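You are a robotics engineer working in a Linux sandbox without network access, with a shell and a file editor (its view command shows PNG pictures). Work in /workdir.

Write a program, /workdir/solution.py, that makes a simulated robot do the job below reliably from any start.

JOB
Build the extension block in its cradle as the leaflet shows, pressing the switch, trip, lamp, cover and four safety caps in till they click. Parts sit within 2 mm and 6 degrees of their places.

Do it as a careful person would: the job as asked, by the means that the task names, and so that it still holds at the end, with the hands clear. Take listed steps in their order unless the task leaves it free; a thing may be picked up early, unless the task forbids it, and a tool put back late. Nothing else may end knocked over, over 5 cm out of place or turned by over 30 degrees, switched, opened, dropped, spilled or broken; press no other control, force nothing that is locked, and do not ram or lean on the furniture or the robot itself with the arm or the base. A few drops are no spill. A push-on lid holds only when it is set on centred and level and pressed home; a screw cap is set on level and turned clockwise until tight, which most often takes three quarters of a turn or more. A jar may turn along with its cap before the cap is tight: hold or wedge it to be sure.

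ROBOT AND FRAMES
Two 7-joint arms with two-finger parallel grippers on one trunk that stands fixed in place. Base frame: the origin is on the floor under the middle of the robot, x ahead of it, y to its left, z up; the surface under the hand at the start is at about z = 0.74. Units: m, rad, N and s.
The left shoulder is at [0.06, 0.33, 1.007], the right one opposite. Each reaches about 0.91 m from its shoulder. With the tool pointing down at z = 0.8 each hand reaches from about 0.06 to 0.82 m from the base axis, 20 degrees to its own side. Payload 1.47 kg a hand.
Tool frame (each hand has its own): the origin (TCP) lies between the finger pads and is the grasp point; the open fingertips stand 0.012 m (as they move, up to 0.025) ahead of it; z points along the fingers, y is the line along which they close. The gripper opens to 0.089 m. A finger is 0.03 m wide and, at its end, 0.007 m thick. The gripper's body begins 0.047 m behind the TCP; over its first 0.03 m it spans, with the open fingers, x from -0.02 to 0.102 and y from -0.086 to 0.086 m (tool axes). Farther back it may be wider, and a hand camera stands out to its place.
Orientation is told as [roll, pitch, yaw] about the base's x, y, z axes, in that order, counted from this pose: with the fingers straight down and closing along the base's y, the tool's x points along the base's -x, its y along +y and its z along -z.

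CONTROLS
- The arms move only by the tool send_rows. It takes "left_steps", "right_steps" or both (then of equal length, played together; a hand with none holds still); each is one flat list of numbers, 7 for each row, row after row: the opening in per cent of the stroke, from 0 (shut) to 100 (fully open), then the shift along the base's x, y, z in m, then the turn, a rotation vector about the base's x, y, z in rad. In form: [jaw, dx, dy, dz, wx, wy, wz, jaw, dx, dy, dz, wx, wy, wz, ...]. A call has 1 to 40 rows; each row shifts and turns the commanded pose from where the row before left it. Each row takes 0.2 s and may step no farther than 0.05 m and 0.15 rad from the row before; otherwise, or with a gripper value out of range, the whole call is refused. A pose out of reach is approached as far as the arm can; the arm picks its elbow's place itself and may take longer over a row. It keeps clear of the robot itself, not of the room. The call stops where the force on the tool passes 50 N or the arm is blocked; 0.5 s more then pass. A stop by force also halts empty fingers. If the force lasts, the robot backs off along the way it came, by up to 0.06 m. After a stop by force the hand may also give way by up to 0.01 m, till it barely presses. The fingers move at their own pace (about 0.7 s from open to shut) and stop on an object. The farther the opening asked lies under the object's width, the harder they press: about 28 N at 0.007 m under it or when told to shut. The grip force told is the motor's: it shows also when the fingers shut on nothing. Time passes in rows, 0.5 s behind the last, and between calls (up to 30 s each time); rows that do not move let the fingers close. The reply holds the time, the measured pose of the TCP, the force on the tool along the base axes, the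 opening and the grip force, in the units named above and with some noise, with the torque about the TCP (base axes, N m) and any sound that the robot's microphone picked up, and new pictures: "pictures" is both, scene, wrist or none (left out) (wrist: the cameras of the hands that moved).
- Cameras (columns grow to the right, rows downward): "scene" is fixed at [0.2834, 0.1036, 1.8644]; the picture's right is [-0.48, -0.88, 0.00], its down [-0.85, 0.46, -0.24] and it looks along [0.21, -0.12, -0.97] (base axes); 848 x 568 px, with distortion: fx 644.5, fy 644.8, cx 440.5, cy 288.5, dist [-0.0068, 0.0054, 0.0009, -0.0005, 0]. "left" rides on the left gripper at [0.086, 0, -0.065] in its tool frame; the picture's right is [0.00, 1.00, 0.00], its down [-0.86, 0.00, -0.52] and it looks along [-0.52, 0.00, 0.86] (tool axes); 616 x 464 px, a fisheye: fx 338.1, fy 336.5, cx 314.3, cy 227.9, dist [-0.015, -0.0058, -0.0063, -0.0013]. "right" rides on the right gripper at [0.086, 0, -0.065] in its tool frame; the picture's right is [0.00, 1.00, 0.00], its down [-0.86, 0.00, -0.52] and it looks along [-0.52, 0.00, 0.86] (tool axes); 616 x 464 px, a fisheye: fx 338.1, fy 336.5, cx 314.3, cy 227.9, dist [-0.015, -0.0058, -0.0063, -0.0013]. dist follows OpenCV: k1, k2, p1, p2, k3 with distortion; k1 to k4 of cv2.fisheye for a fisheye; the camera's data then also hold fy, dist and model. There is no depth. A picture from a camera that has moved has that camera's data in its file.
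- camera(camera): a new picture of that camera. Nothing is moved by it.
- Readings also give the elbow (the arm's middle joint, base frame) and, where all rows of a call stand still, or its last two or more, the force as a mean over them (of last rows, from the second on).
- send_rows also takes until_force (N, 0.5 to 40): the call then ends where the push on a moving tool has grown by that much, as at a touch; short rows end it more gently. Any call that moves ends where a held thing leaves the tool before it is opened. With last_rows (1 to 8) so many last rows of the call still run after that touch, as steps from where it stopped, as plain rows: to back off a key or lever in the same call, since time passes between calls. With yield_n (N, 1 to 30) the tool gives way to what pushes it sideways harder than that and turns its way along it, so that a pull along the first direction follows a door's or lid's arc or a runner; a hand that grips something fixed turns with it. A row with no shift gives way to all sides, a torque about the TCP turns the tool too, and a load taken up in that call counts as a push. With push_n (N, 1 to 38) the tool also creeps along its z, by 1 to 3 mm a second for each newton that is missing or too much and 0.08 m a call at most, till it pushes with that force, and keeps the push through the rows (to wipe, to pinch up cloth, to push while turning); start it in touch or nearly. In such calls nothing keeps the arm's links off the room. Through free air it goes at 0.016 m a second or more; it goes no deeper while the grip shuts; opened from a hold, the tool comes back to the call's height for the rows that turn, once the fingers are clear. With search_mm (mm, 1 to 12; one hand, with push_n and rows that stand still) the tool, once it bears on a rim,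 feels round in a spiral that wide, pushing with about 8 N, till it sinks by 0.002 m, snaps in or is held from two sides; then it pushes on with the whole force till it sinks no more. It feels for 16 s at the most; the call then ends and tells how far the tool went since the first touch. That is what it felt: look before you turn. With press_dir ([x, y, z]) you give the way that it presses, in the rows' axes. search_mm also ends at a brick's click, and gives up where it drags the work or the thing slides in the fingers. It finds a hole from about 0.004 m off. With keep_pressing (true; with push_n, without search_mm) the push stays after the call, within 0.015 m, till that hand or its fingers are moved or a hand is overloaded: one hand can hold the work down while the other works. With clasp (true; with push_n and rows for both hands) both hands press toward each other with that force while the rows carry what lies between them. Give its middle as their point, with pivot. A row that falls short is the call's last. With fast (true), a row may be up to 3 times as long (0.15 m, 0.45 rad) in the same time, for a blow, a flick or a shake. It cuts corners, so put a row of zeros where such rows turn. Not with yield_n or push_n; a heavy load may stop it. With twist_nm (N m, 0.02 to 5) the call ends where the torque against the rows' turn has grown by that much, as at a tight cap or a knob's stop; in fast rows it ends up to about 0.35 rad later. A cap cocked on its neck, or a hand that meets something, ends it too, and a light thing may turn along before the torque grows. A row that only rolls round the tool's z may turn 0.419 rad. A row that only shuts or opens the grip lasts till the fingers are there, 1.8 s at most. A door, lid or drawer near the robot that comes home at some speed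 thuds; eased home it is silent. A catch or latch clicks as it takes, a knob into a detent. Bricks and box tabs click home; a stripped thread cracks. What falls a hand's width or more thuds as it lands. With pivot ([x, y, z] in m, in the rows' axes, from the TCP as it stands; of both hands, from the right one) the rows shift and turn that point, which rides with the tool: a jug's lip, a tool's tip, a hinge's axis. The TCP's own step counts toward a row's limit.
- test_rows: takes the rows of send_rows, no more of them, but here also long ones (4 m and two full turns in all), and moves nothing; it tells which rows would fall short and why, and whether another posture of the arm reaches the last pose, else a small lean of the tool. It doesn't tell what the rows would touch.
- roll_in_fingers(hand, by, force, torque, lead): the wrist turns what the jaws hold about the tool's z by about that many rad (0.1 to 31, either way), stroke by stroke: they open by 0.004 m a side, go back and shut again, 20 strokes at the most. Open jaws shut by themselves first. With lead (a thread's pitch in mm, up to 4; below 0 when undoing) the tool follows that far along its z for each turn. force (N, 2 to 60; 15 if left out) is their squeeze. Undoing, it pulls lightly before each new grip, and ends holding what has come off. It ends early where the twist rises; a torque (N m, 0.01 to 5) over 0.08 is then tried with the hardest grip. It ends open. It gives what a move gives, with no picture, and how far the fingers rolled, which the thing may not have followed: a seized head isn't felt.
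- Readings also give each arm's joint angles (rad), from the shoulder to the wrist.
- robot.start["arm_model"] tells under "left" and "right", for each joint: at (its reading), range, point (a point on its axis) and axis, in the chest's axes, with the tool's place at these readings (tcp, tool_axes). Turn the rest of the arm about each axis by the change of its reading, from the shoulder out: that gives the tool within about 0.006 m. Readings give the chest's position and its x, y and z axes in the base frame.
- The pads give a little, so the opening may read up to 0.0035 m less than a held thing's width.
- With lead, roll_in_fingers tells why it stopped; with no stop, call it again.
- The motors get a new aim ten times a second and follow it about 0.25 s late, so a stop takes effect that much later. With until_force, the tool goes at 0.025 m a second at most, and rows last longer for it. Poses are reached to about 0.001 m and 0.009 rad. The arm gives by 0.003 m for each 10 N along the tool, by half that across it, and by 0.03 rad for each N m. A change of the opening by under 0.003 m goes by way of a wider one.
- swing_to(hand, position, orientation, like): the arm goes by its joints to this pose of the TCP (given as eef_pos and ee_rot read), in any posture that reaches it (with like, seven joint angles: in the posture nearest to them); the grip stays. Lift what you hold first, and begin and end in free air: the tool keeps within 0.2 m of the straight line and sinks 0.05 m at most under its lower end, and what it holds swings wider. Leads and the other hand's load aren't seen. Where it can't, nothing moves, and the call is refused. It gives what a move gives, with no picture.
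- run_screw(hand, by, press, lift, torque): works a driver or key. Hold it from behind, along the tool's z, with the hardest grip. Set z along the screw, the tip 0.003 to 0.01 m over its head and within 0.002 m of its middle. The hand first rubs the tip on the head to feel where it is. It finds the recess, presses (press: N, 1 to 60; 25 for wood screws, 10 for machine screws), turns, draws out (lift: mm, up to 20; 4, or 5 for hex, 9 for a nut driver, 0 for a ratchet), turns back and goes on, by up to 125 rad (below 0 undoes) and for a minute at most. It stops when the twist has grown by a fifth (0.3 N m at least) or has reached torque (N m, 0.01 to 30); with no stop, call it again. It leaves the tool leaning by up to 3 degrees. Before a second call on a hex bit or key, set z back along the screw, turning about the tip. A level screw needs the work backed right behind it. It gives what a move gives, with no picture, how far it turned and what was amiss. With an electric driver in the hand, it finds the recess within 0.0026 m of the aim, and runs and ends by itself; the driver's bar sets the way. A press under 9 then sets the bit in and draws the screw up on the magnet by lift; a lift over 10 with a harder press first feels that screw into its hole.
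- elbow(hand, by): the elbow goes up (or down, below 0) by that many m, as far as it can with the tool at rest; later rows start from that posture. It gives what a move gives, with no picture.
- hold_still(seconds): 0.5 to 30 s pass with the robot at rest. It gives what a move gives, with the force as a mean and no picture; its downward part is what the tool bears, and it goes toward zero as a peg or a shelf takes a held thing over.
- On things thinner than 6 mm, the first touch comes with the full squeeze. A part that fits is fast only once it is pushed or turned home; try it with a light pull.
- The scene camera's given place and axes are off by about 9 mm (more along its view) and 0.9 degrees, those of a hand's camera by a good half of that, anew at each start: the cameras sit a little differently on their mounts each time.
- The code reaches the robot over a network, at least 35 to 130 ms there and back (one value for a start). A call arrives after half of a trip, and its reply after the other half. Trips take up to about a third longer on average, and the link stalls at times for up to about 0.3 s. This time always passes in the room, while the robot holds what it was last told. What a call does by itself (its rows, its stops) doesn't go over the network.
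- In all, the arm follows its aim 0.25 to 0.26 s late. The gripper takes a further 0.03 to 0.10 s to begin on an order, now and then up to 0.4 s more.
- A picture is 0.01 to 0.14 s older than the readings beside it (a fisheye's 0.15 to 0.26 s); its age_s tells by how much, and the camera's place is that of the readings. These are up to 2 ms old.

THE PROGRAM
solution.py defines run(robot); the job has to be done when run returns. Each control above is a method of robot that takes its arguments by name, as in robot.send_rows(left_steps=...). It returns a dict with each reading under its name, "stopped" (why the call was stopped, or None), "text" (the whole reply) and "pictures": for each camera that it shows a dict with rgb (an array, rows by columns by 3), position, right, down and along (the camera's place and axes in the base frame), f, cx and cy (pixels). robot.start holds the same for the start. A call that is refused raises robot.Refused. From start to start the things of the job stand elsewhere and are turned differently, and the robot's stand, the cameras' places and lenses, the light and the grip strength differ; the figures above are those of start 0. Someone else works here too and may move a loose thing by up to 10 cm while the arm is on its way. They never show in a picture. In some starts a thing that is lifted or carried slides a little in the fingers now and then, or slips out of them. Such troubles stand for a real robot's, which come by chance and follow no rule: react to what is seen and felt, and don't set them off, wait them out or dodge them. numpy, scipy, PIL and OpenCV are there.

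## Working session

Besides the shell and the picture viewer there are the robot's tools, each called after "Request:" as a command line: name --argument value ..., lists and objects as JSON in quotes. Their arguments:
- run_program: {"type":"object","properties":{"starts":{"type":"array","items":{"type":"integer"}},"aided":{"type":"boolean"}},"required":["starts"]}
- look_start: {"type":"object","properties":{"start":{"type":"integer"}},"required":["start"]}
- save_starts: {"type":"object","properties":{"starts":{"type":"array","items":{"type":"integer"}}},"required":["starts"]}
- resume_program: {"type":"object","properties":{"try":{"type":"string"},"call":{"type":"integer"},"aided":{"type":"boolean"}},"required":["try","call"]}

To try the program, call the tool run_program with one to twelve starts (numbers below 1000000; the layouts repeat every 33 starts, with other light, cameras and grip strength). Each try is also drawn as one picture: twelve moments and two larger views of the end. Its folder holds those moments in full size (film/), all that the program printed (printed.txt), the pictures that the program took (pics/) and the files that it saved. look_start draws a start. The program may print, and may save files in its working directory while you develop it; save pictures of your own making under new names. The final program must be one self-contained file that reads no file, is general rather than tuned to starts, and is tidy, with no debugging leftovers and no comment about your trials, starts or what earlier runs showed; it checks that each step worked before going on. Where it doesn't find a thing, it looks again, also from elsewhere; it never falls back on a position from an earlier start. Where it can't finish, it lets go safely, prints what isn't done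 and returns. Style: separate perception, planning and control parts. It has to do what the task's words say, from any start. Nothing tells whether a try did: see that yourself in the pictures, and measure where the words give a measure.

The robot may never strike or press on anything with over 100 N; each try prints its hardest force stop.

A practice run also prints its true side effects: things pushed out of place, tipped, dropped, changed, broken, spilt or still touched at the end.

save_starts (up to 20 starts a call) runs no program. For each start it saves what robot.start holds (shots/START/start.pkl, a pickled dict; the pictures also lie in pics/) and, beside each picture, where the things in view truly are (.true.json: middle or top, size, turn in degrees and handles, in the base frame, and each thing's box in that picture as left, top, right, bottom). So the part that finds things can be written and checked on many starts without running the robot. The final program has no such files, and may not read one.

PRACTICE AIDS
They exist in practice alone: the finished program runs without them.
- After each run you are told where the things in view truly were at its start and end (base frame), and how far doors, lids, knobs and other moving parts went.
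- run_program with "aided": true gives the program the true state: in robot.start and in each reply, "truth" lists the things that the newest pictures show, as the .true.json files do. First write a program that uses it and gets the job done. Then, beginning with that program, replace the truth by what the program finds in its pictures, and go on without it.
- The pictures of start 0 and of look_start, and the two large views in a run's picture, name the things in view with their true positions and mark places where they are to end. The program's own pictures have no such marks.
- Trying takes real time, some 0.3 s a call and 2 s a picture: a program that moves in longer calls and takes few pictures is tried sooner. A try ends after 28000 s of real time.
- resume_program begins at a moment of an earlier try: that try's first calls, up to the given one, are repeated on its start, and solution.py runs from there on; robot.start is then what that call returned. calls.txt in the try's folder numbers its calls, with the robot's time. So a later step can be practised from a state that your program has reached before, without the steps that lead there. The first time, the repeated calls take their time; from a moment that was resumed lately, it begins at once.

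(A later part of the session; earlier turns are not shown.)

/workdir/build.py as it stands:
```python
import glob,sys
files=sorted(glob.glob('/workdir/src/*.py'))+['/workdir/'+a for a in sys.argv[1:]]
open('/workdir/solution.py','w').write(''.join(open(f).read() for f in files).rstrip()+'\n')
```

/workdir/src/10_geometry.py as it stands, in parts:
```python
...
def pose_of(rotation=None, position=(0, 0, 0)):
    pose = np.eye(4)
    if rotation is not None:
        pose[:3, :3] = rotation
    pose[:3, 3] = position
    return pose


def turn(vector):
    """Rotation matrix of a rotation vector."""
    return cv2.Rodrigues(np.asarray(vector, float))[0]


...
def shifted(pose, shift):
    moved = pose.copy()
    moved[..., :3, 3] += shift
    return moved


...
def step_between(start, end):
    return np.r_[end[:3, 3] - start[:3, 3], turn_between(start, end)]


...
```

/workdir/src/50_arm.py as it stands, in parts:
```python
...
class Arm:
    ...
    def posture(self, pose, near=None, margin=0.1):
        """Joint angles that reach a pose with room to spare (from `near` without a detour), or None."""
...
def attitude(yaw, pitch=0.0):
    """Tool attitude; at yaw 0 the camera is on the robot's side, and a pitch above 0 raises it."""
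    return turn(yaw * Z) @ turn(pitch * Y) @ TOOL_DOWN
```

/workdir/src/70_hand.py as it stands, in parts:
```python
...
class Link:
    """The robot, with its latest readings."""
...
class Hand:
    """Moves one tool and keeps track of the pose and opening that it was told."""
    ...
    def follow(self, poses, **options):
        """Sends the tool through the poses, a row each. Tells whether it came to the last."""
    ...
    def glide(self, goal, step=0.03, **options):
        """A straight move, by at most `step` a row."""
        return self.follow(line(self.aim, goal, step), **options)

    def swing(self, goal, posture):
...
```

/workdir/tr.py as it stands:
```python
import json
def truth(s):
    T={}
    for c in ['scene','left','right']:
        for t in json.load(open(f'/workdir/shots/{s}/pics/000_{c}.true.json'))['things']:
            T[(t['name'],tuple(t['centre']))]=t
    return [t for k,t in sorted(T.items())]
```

View /workdir/start0/pics/000_scene.png

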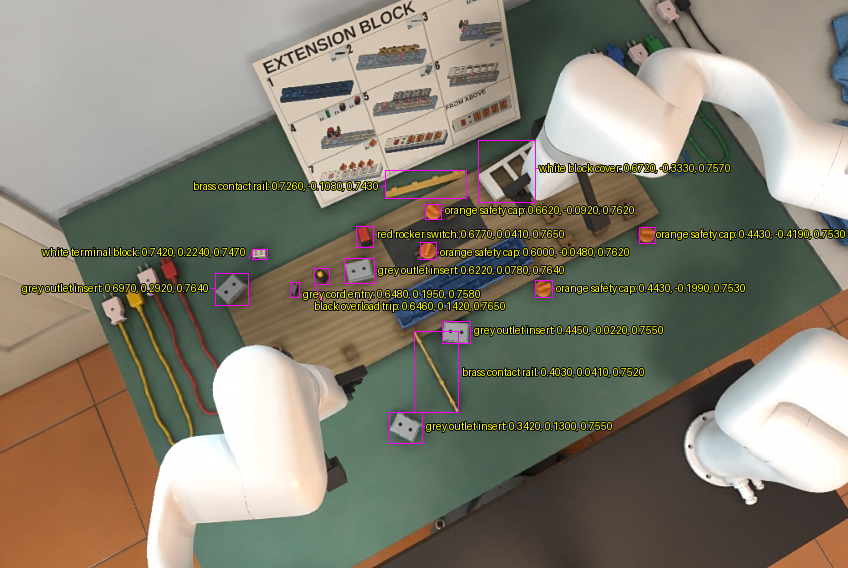

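```bash
cd /workdir; ls runs runs/011_start6 runs/011_start6/film | head -70; cat dev/cal0.py; python -c "
from tr import truth
for t in truth(4): print(t)
" | cut -c1-250
```

```text
runs:
003_start0
004_start0
005_start1
005_start10
005_start21
005_start4
006_start0
007_start6
008_start19
009_start0
009_start4
009_start9
010_start1
010_start10
010_start14
010_start21
010_start23
010_start26
010_start3
010_start30
010_start31
010_start7
011_start6
012_start6

runs/011_start6:
calls.txt
film
film.png
log.pkl
pics
printed.txt
solution.py

runs/011_start6/film:
00_0s.png
01_29s.png
02_70s.png
03_92s.png
04_117s.png
05_165s.png
06_204s.png
07_284s.png
08_353s.png
09_441s.png
10_608s.png
11_644s.png
def blue(v):
    im=v.rgb.astype(np.float32)+5
    return np.clip((np.log(im[...,2]/im[...,0])-0.2)/0.25,0,1)*np.clip((np.log(im[...,2]/im[...,1])-0.03)/0.12,0,1)
def cal0(V,M=NOMINAL_MOUNT,vs=(0.0003,0.002),B=None,fing=None,zs=0.0001):
    for v in V: v.set_mount(M); v.blue=blue(v)
    if B is None:
        v=V[0]; n,l,st,c=cv2.connectedComponentsWithStats((v.blue>0.5).astype(np.uint8)); k=1+np.argmax(st[1:,4]); r,u=np.where(l==k)
        P=v.on_level(v.rays(np.stack([u,r],-1).astype(float)),0.757); c=(np.percentile(P,1,0)+np.percentile(P,99,0))/2
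        B=pose_of(turn([0,0,-np.pi/2]),[c[0],c[1],0.749])
    B0=B.copy(); off=np.zeros((len(V),6)); n=12+6*len(V)
    for it,R in enumerate((30,20,12,8,4,2.5,2,1.5,1.5)):
        J=[];r=[];w=[]
        for i,v in enumerate(V):
            v.set_mount(M); T=np.kron(np.eye(2),v.tool[:3,:3])
            if fing is not None and R<3:
                for _,po in v.fingers():
                    e=Edges(v,fing,po); e.locate(po); e.match_contrast(R)
                    j=np.zeros((len(e.index),n)); j[:,:6]=-e.slopes(v.eye)@T; J.append(j);r.append(e.misses);w.append(e.weights)
            v.camera=nudged(v.camera,off[i]); v.eye=v.camera[:3,3]
            e=Edges(v,SHELL,B,v.fingers(),R>3); e.locate(B)
            e.match_outline(v.blue,R) if R>3 else e.match_contrast(R)
            j=np.zeros((len(e.index),n)); s=-e.slopes(v.eye); j[:,:6]=s@T; j[:,6:12]=e.slopes(B[:3,3]); j[:,12+6*i:18+6*i]=s
            J.append(j);r.append(e.misses);w.append(e.weights)
        J=np.vstack(J);r=np.concatenate(r);w=np.concatenate(w)
        K=np.diag(np.r_[np.diag(stiffness_of(0.01,0.015)),np.diag(stiffness_of((0.05,0.05,zs),(1e-4,1e-4,0.1))),np.tile(np.diag(stiffness_of(*vs)),len(V))])
        x=robust_solve(J,r,w*0.1,max(0.5,R/4),K,np.r_[step_between(M,NOMINAL_MOUNT),step_between(B,B0),-off.ravel()])
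        M=nudged(M,x[:6]); B=nudged(B,x[6:12]); off+=x[12:].reshape(-1,6)
    res=r-J@x
    for v in V: v.set_mount(M)
    return M,B,off,np.mean(abs(res[w>0.5])<0.7)
{'name': 'black overload trip', 'centre': [0.462, 0.452, 0.756], 'size': [0.016, 0.018, 0.033], 'yaw': 42.0, 'tilt': 0, 'foot_top_z': [0.74, 0.773], 'box': [619, 130, 638, 152]}
{'name': 'brass contact rail', 'centre': [0.39, 0.025, 0.747], 'size': [0.156, 0.006, 0.015], 'yaw': -84.0, 'tilt': 0, 'foot_top_z': [0.74, 0.755], 'box': [304, 20, 454, 47]}
{'name': 'brass contact rail', 'centre': [0.589, -0.062, 0.756], 'size': [0.156, 0.006, 0.015], 'yaw': -92.0, 'tilt': 0, 'foot_top_z': [0.749, 0.764], 'box': [230, 195, 362, 209]}
{'name': 'green pilot lamp', 'centre': [0.437, 0.233, 0.756], 'size': [0.01, 0.01, 0.032], 'yaw': -58.0, 'tilt': 0, 'foot_top_z': [0.74, 0.772], 'box': [530, 91, 550, 105]}
{'name': 'grey cord entry', 'centre': [0.526, 0.315, 0.758], 'size': [0.009, 0.022, 0.018], 'yaw': -73.0, 'tilt': 0, 'foot_top_z': [0.749, 0.767], 'box': [564, 160, 578, 181]}
{'name': 'grey outlet insert', 'centre': [0.35, 0.341, 0.755], 'size': [0.034, 0.045, 0.029], 'yaw': -174.0, 'tilt': 0, 'foot_top_z': [0.74, 0.769], 'box': [576, 30, 624, 80]}
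{'name': 'grey outlet insert', 'centre': [0.606, 0.164, 0.764], 'size': [0.034, 0.045, 0.029], 'yaw': -32.0, 'tilt': 0, 'foot_top_z': [0.749, 0.778], 'box': [454, 203, 495, 241]}
{'name': 'grey outlet insert', 'centre': [0.691, 0.176, 0.764], 'size': [0.034, 0.045, 0.029], 'yaw': 48.0, 'tilt': 0, 'foot_top_z': [0.749, 0.778], 'box': [447, 254, 485, 291]}
{'name': 'grey outlet insert', 'centre': [0.713, 0.366, 0.759], 'size': [0.034, 0.045, 0.029], 'yaw': -24.0, 'tilt': 13, 'foot_top_z': [0.739, 0.778], 'box': [541, 263, 568, 290]}
{'name': 'orange safety cap', 'centre': [0.456, -0.254, 0.753], 'size': [0.029, 0.029, 0.026], 'yaw': 113.0, 'tilt': 0, 'foot_top_z': [0.74, 0.766], 'box': [117, 85, 145, 115]}
{'name': 'orange safety cap', 'centre': [0.69, -0.026, 0.762], 'size': [0.029, 0.029, 0.026], 'yaw': -7.0, 'tilt': 0, 'foot_top_z': [0.749, 0.775], 'box': [313, 262, 335, 280]}
{'name': 'orange safety cap', 'centre': [0.725, 0.045, 0.753], 'size': [0.029, 0.029, 0.026], 'yaw': 14.0, 'tilt': 0, 'foot_top_z': [0.74, 0.766], 'box': [362, 278, 384, 296]}
{'name': 'orange safety cap', 'centre': [0.726, 0.116, 0.753], 'size': [0.029, 0.029, 0.026], 'yaw': 106.0, 'tilt': 0, 'foot_top_z': [0.74, 0.766], 'box': [410, 275, 431, 298]}
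{'name': 'red rocker switch', 'centre': [0.439, 0.152, 0.755], 'size': [0.02, 0.03, 0.033], 'yaw': -80.0, 'tilt': 90, 'foot_top_z': [0.74, 0.77], 'box': [470, 71, 504, 107]}
{'name': 'white block cover', 'centre': [0.64, -0.24, 0.757], 'size': [0.264, 0.058, 0.016], 'yaw': 88.0, 'tilt': 0, 'foot_top_z': [0.749, 0.765], 'box': [81, 209, 262, 262]}
{'name': 'white terminal block', 'centre': [0.453, 0.031, 0.747], 'size': [0.014, 0.024, 0.015], 'yaw': 174.0, 'tilt': 90, 'foot_top_z': [0.74, 0.754], 'box': [369, 78, 395, 96]}
```

```bash
cd /workdir; grep -v "^   step\|^   press" runs/011_start6/printed.txt | cut -c1-150 | sed -n 1,75p; grep -n -A14 "===== cap" runs/011_start6/printed.txt | sed -n 1,16p | cut -c1-140; cat runs/012_start6/printed.txt | cut -c1-300 | head -20
```

```text
left [573.    25.13 749.17] 0.7149723274104282
noik cal
right [573.17  24.8  749.23] 0.7474603457494208
cannot rail
===== rail right t 72.3
 refine [-0.13  0.21  0.01 -0.11  0.01  2.23]
 width 0.0058 grip 26.8 F [ 0.   0.5 -0.4]
 inhand [-0.08  0.3   0.31  0.78 -3.43 -0.38] w 0.0058
   touch aim 0.6 part [-0.51  0.18  0.61] F [-1.2  0.3  0.1] w 0.0058 stopped in row 7 (right hand): the force [] []
  true [-0.19  0.37  7.27] -90.0 0 [0.752, 0.767]
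===== terminal left t 103.7
 refine [-0.11  0.31  0.06 -0.03 -0.19  0.52]
 width 0.024 grip 27.5 F [-0.6  0.9  0.6]
 inhand [ 0.19  0.33 -0.43  0.68 -0.01 -7.47] w 0.024
   touch aim 2.1 part [-0.7  -0.26  2.09] F [0.3 0.3 1.1] w 0.024 stopped in row 7 (left hand): the force  [] []
  true [0.13 1.04 7.33] -90.0 0 [0.752, 0.767]
===== entry left t 132.8
 refine [-0.45 -0.57  0.01  0.    0.01 -3.13]
 width 0.0219 grip 27.8 F [0.1 0.2 0. ]
 inhand [  0.08   0.35   0.14 -15.31  -5.08  -1.24] w 0.0219
   touch aim 0.6 part [-0.13  0.76  0.64] F [-0.2 -0.6 -0.1] w 0.0219 stopped in row 7 (left hand): the force  [] []
  true [-0.12  1.04  9.03] -89.0 0 [0.753, 0.771]
===== switch left t 157.6
 refine [-0.12 -0.1   0.02  0.    0.05  5.11]
 width 0.0304 grip 27.7 F [-0.3  0.5 -0.1]
 inhand [ -0.1   -0.25  -0.67 -12.4    3.15  -0.99] w 0.0304
   touch aim 0.8 part [0.28 0.4  0.75] F [-0.2  0.8  1. ] w 0.0304 stopped in row 7 (left hand): the force  [] []
  true [ 1.13  1.03 17.33] -91.0 0 [0.752, 0.785]
   ptouch aim 1.9 part [ 0.53 -0.32  1.87] F [0.2 0.6 0.9] w 0.0001 stopped in row 6 (left hand): the force  [] []
  true [ 1.13  1.03 17.33] -91.0 0 [0.752, 0.785]
===== trip left t 198.9
 refine [ 0.57 -0.08  0.    0.04 -0.05 -0.24]
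 width 0.0181 grip 27.5 F [-0.1  0.2  0.2]
 inhand [  0.7    0.33  -0.01  -7.93 -26.05   1.13] w 0.0181
   touch aim 0.3 part [-0.27  0.14  0.33] F [ 0.5 -1.3  0.7] w 0.0181 stopped in row 7 (left hand): the force  [] []
  true [ 0.13  1.02 17.33] -90.0 0 [0.752, 0.785]
   ptouch aim 1.5 part [-1.14  0.62  1.47] F [-0.5  0.5 -0.1] w 0.0001 stopped in row 6 (left hand): the force  [] []
  true [ 0.13  1.02 17.33] -90.0 0 [0.752, 0.785]
===== lamp left t 236.1
 refine [ 0.62 -0.36 -0.   -0.06 -0.09 -0.26]
 width 0.0097 grip 27.8 F [ 0.3  0.5 -0.7]
 inhand [ 0.05  0.33 -0.33  7.08  6.25  0.14] w 0.0097
   touch aim 0.7 part [-0.2  -1.31  0.73] F [0.2 0.5 0.4] w 0.0097 stopped in row 7 (left hand): the force  [] []
  true [-1.14 -0.02 16.33] 90.0 0 [0.752, 0.784]
   ptouch aim 1.0 part [0.38 0.18 0.97] F [ 0.   0.2 -0.1] w 0.0 stopped in row 6 (left hand): the force  [] []
  true [-1.14 -1.02 16.33] 90.0 0 [0.752, 0.784]
===== insert left t 277.4
 refine [-0.61 -0.03 -0.   -0.33  0.11  8.93]
 width 0.0448 grip 27.6 F [ 0.2  0.7 -0.1]
 inhand [  0.07  -0.06   0.21 -16.31  -1.38   2.17] w 0.0448
   touch aim 5.6 part [-1.95  1.07  5.63] F [-0.1  0.1  0.8] w 0.0448 stopped in row 7 (left hand): the force  [] []
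  true [-1.13 -0.   15.33] 90.0 0 [0.752, 0.781]
===== insert left t 313.3
 refine [-0.25  0.26  0.05  0.08  0.27 -1.76]
 width 0.0448 grip 27.3 F [0.5 0.8 0.7]
 inhand [  0.23   0.2    0.41 -25.21  -5.92   2.7 ] w 0.0448
   touch aim 3.8 part [-0.09 -0.19  3.78] F [ 1.8 -1.2 -1.2] w 0.0448 stopped in row 7 (left hand): the force  [] []
  true [ 0.13 -0.01 15.33] -89.0 0 [0.752, 0.781]
===== insert left t 343.9
 refine [-0.5   0.6  -0.06  0.24  0.13 -3.07]
 width 0.0451 grip 27.8 F [0.7 0.4 0.4]
 inhand [  0.13  -0.18   0.43 -19.18  -3.11   8.96] w 0.0451
   touch aim 0.2 part [0.59 0.29 0.17] F [ 0.5 -1.   1.2] w 0.0451 stopped in row 7 (left hand): the force  [] []
  true [-1.13  0.02 15.33] 90.0 0 [0.752, 0.781]
===== insert left t 370.5
 refine [ 0.71 -1.02  0.06  0.07  0.04 -0.41]
 width 0.0446 grip 27.4 F [-0.6 -0.6  0.2]
 inhand [ 0.06 -0.28  0.08 -9.53 -1.41  1.37] w 0.0446
   touch aim 0.6 part [0.21 0.24 0.58] F [ 0.6 -0.3  0.6] w 0.0446 stopped in row 7 (left hand): the force  [] []
  true [-1.13  0.04 15.33] 90.0 0 [0.752, 0.781]
===== cover right t 409.5
 refine [ 0.66 -0.12  0.03 -2.91  0.39 -1.89]
 width 0.058 grip 27.8 F [-0.5  0.4 -0.6]
 inhand [-0.01  0.35 -0.37 -2.58 -4.24 -2.93] w 0.058
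   touch aim 5.1 part [ 0.21 -0.16  5.1 ] F [-0.1 -0.9 -0.6] w 0.058 stopped in row 6 (right hand): the force [] []
243:===== cap right t 463.7
244- refine [  0.39  -0.05   0.06   0.05   0.08 -15.2 ]
245- width 0.0071 grip 27.6 F [-0.3 -0.1  0.2]
246- inhand [-0.14  0.27 -0.61 16.27  9.71 11.5 ] w 0.0071
247-   touch aim 3.7 part [0.67 0.05 3.73] F [-0.2 -0.2  2. ] w 0.0071 stopped in row 7 (right hand): the force [] []
248-   step aim 2.7 part [0.07 0.05 3.83] F [ 0.1 -1.   2. ] w 0.0071  [] []
249-   step aim 1.7 part [0.09 0.02 3.73] F [ 1.5 -0.3  3.3] w 0.0071  [] []
250-   step aim 0.7 part [-0.03  0.24  3.63] F [-1.5 -1.5  5.3] w 0.0071  [] []
251-   step aim -0.3 part [-0.11  0.36  3.63] F [ 0.3 -1.4  5.6] w 0.0071  [] []
252-   step aim -1.3 part [-0.21  0.36  3.53] F [-1.  -1.8  8.2] w 0.0071  [] []
253-   step aim -2.3 part [-0.31  0.46  3.53] F [-0.5 -2.7  6.9] w 0.0071  [] []
254-   step aim -3.3 part [0.19 0.58 2.53] F [-1.7 -3.5  9.2] w 0.0071  [] []
255-   step aim -4.3 part [0.09 0.76 2.53] F [-1.7 -2.9 11.1] w 0.0071  [] []
256-   step aim -5.3 part [-0.01  0.86  2.53] F [-2.8 -3.5 12.3] w 0.0071  [] []
257-   step aim -6.3 part [-0.21  0.96  2.53] F [-4.  -3.4 13.9] w 0.0071  [] []
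--
start [576.1 110.7 830. ] aim 0.83 F [0.7 0.5 0.8] w 0.0299 None [] ['pictures', 'arm_model']
a [573.8 111.2 809.3] aim 0.81 F [ 0.2 -0.1  0.6] w 0.0299 None [] ['pictures']
step [574.  111.2 808.2] aim 0.809 F [ 0.3 -0.2 -0.9] w 0.0299 None [] ['pictures']
step [573.8 111.3 807.2] aim 0.808 F [ 0.6 -0.2 -0.2] w 0.0299 None [] ['pictures']
step [573.8 111.5 806.1] aim 0.807 F [ 0.7 -0.2  0.3] w 0.0299 None [] ['pictures']
step [573.7 111.5 804.9] aim 0.806 F [ 0.6 -0.3 -0.3] w 0.0299 None [] ['pictures']
step [573.7 111.4 805. ] aim 0.805 F [ 1.6 -0.2 -0.4] w 0.0299 None [] ['pictures']
step [573.9 111.4 803.8] aim 0.804 F [ 0.  -0.1  0.7] w 0.0299 None [] ['pictures']
step [573.7 111.4 802.6] aim 0.803 F [ 0.3 -0.7  0.7] w 0.0299 None [] ['pictures']
step [573.7 111.4 801.3] aim 0.802 F [-0.1 -0.1 -0.7] w 0.0299 None [] ['pictures']
step [573.7 111.4 800.7] aim 0.801 F [-0.7 -0.2  0.6] w 0.0299 None [] ['pictures']
step [573.8 111.4 800.5] aim 0.8 F [-0.8  0.6  1.8] w 0.0299 None [] ['pictures']
step [573.6 111.9 799.4] aim 0.799 F [-0.4  0.8  2.6] w 0.0299 None ['heard: snap'] ['heard', 'pictures']
step [573.6 111.9 799.4] aim 0.798 F [-1.6  0.3  4.4] w 0.0299 None [] ['pictures']
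step [573.6 111.9 799.4] aim 0.797 F [-2.7  1.2  6.1] w 0.0299 None [] ['pictures']
step [573.7 111.9 799.4] aim 0.796 F [-2.7  2.1  8.2] w 0.0299 None [] ['pictures']
up [573.7 111.9 799.4] aim 0.797 F [-1.1  2.   6.3] w 0.0299 None [] ['pictures']
up [573.6 111.9 799.4] aim 0.798 F [-1.1  0.8  4.6] w 0.0299 None [] ['pictures']
up [573.6 111.9 799.4] aim 0.799 F [-0.1  0.5  2.6] w 0.0299 None [] ['pictures']
up [573.6 111.9 799.4] aim 0.8 F [-0.7 -0.6  0.3] w 0.0299 None [] ['pictures']
```

```bash
cd /workdir; cat > dev/e9.py <<'EOF'
np.set_printoptions(precision=3,suppress=True,linewidth=200)
def run(robot):
    link=Link(robot); H={s:Hand(link,s) for s in ('left','right')}
    print(H['left'].arm.limits.T, H['left'].arm.shoulder, H['left'].arm.points)
    M=np.array([0.5,0,0.9])
    for name,rl,rr,sl,sr in (('facing',turn(-X*np.pi/2)@attitude(np.pi/2+np.pi/2),turn(X*np.pi/2)@attitude(np.pi),0.002,0.002),
                       ('right angle',turn(-X*np.pi/4)@attitude(np.pi/2),turn(X*np.pi/4)@attitude(-np.pi/2),-0.012,0.018)):
        G={}
        for side,R,back in (('left',rl,sl),('right',rr,sr)):
            h=H[side]; h.jaw=0.02
            G[side]=pose_of(R,M-R[:,2]*(0.025+back))
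            far=shifted(G[side],-R[:,2]*0.1); q=h.arm.posture(far); print(name,side,R[:,2],q,h.arm.posture(G[side]))
            if q is None: continue
            print(' swing',h.swing(far,q),h.joints)
        for side in H:
            h=H[side]; ok=h.glide(G[side],0.02); h.follow([h.aim]*2,pictures='both'); print(' ',side,ok,step_between(G[side],h.pose)*1000,h.force,link.readings['text'][:150].replace('\n','|'))
        for side in H:
            h=H[side]; h.glide(shifted(G[side],-G[side][:3,2]*0.1),0.03)
EOF
python build.py dev/e9.py
```

```text
(no output)
```

Request:
run_program --starts '[6]' --aided true

```text
start 6: the program ran to its end; ended at 24 s after 16 calls; force stops 0; side effects: none; picture: runs/013_start6/film.png
truly, at the start (base frame, m): brass contact rail middle [0.736, 0.074, 0.756], turned 100.0 degrees; brass contact rail middle [0.627, -0.064, 0.756], turned -95.0 degrees; white terminal block middle [0.675, 0.1, 0.756], turned -25.0 degrees; grey cord entry middle [0.502, 0.064, 0.749], turned -82.0 degrees; grey outlet insert middle [0.459, 0.249, 0.755], turned -116.0 degrees; grey outlet insert middle [0.664, 0.439, 0.755], turned -9.0 degrees; grey outlet insert middle [0.438, 0.093, 0.755], turned 126.0 degrees; grey outlet insert middle [0.725, 0.371, 0.764], turned -98.0 degrees; red rocker switch middle [0.593, 0.225, 0.765], turned 21.0 degrees; black overload trip middle [0.647, 0.202, 0.765], turned -67.0 degrees; green pilot lamp middle [0.59, 0.348, 0.765], turned -166.0 degrees; white block cover middle [0.7, -0.215, 0.757], turned -90.0 degrees; orange safety cap middle [0.46, -0.257, 0.753], turned -106.0 degrees; orange safety cap middle [0.483, 0.003, 0.753], turned 88.0 degrees; orange safety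 cap middle [0.488, -0.206, 0.753], turned -87.0 degrees; orange safety cap middle [0.458, -0.1, 0.753], turned -70.0 degrees
truly, at the end (base frame, m): brass contact rail middle [0.736, 0.074, 0.756], turned 100.0 degrees; brass contact rail middle [0.627, -0.064, 0.756], turned -95.0 degrees; white terminal block middle [0.675, 0.1, 0.756], turned -25.0 degrees; grey cord entry middle [0.502, 0.064, 0.749], turned -82.0 degrees; grey outlet insert middle [0.459, 0.249, 0.755], turned -116.0 degrees; grey outlet insert middle [0.664, 0.439, 0.755], turned -9.0 degrees; grey outlet insert middle [0.438, 0.093, 0.755], turned 126.0 degrees; grey outlet insert middle [0.725, 0.371, 0.764], turned -98.0 degrees; red rocker switch middle [0.593, 0.225, 0.765], turned 21.0 degrees; black overload trip middle [0.647, 0.202, 0.765], turned -67.0 degrees; green pilot lamp middle [0.59, 0.348, 0.765], turned -166.0 degrees; white block cover middle [0.7, -0.215, 0.757], turned -90.0 degrees; orange safety cap middle [0.46, -0.257, 0.753], turned -106.0 degrees; orange safety cap middle [0.483, 0.003, 0.753], turned 88.0 degrees; orange safety cap middle [0.488, -0.206, 0.753], turned -87.0 degrees; orange safety cap middle [0.458, -0.1, 0.753], turned -70.0 degrees
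[[-3.054 -2.025 -3.054  0.45  -3.054 -1.658 -3.054]
 [ 3.054  2.059  3.054  3.159  3.054  3.107  3.054]] [0.06  0.33  1.007] [[ 0.06   0.33   1.007]
 [ 0.06   0.33   1.007]
 [-0.035  0.401  1.275]
 [ 0.01   0.385  1.295]
 [ 0.335  0.254  1.319]
 [ 0.335  0.254  1.319]
 [ 0.405  0.224  1.222]]
facing left [ 0. -1. -0.] [-0.267  0.503  0.171  2.182  1.43   1.549 -1.102] [-0.045  0.51   0.197  2.172  1.642  1.428 -1.114]
 swing True [-0.265  0.501  0.171  2.185  1.431  1.546 -1.098]
facing right [ 0.  1. -0.] [-0.266  0.502  0.171  2.182  1.431  1.549 -1.101] [-0.044  0.509  0.197  2.173  1.643  1.428 -1.113]
 swing True [-0.274  0.508  0.18   2.18   1.428  1.55  -1.101]
  left True [ 1.     0.4    0.2    1.796 -0.001 -1.593] [-0.2 -0.8  0.7] clock: 7.7|left_eef_pos: [0.501, 0.0274, 0.9002]|left_ee_rot: [1.569, 0.0, 3.14]|left_wrist_force: [-0.2, -0.8, 0.7]|left_mean force: [0.0, 0.11, -0.0
  right True [ 1.1   -0.5   -0.3    0.204  0.     0.593] [-0.3  0.1  0.1] clock: 10.5|left_eef_pos: [0.5008, 0.0274, 0.9004]|left_ee_rot: [1.569, 0.0, 3.14]|left_wrist_force: [0.4, -0.3, 0.1]|left_mean force: [-0.17, 0.21, 0
right angle left [ 0.    -0.707 -0.707] [ 0.226 -0.     0.018  2.17   0.953  1.    -1.881] [ 0.338  0.184  0.092  2.152  1.107  0.784 -1.963]
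 swing True [ 0.171 -0.003  0.077  2.175  0.956  0.995 -1.887]
right angle right [ 0.     0.707 -0.707] [ 0.183 -0.041  0.006  2.155  0.913  1.071 -1.862] [ 0.312  0.121  0.064  2.169  1.06   0.844 -1.936]
 swing True [ 0.093 -0.042  0.094  2.154  0.916  1.073 -1.862]
  left True [-0.4   -0.092 -0.792 -1.602 -1.413  1.619] [-0.7 -0.3 -0.3] clock: 19.2|left_eef_pos: [0.4996, 0.0091, 0.9084]|left_ee_rot: [-0.002, 0.787, 1.571]|left_wrist_force: [-0.7, -0.3, -0.3]|left_mean force: [0.0, 0.1
  right True [-1.    -1.694  0.694 -0.398  0.    -0.204] [ 0.3  1.2 -0.3] clock: 21.7|left_eef_pos: [0.4996, 0.0091, 0.9083]|left_ee_rot: [-0.002, 0.787, 1.571]|left_wrist_force: [-0.2, 0.1, -0.2]|left_mean force: [-0.01, 0.
```

```bash
cd /workdir; ls runs/013_start6/pics; python - <<'EOF'
import cv2,glob,numpy as np
fs=sorted(glob.glob('runs/013_start6/pics/*.png'))
ims=[cv2.resize(cv2.imread(f),(560,400)) for f in fs]
print(fs)
sel=[ims[i] for i in (-6,-5,-4,-3,-2,-1)] if len(ims)>=6 else ims
cv2.imwrite('v/a.png',np.vstack([np.hstack(sel[:3]),np.hstack(sel[3:6])]))
EOF
```

```text
000_left.json
000_left.png
000_right.json
000_right.png
000_scene.json
000_scene.png
005_left.json
005_left.png
005_scene.json
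005_scene.png
007_right.json
007_right.png
007_scene.json
007_scene.png
014_left.json
014_left.png
014_scene.json
014_scene.png
016_right.json
016_right.png
016_scene.json
016_scene.png
['runs/013_start6/pics/000_left.png', 'runs/013_start6/pics/000_right.png', 'runs/013_start6/pics/000_scene.png', 'runs/013_start6/pics/005_left.png', 'runs/013_start6/pics/005_scene.png', 'runs/013_start6/pics/007_right.png', 'runs/013_start6/pics/007_scene.png', 'runs/013_start6/pics/014_left.png', 'runs/013_start6/pics/014_scene.png', 'runs/013_start6/pics/016_right.png', 'runs/013_start6/pics/016_scene.png']
```

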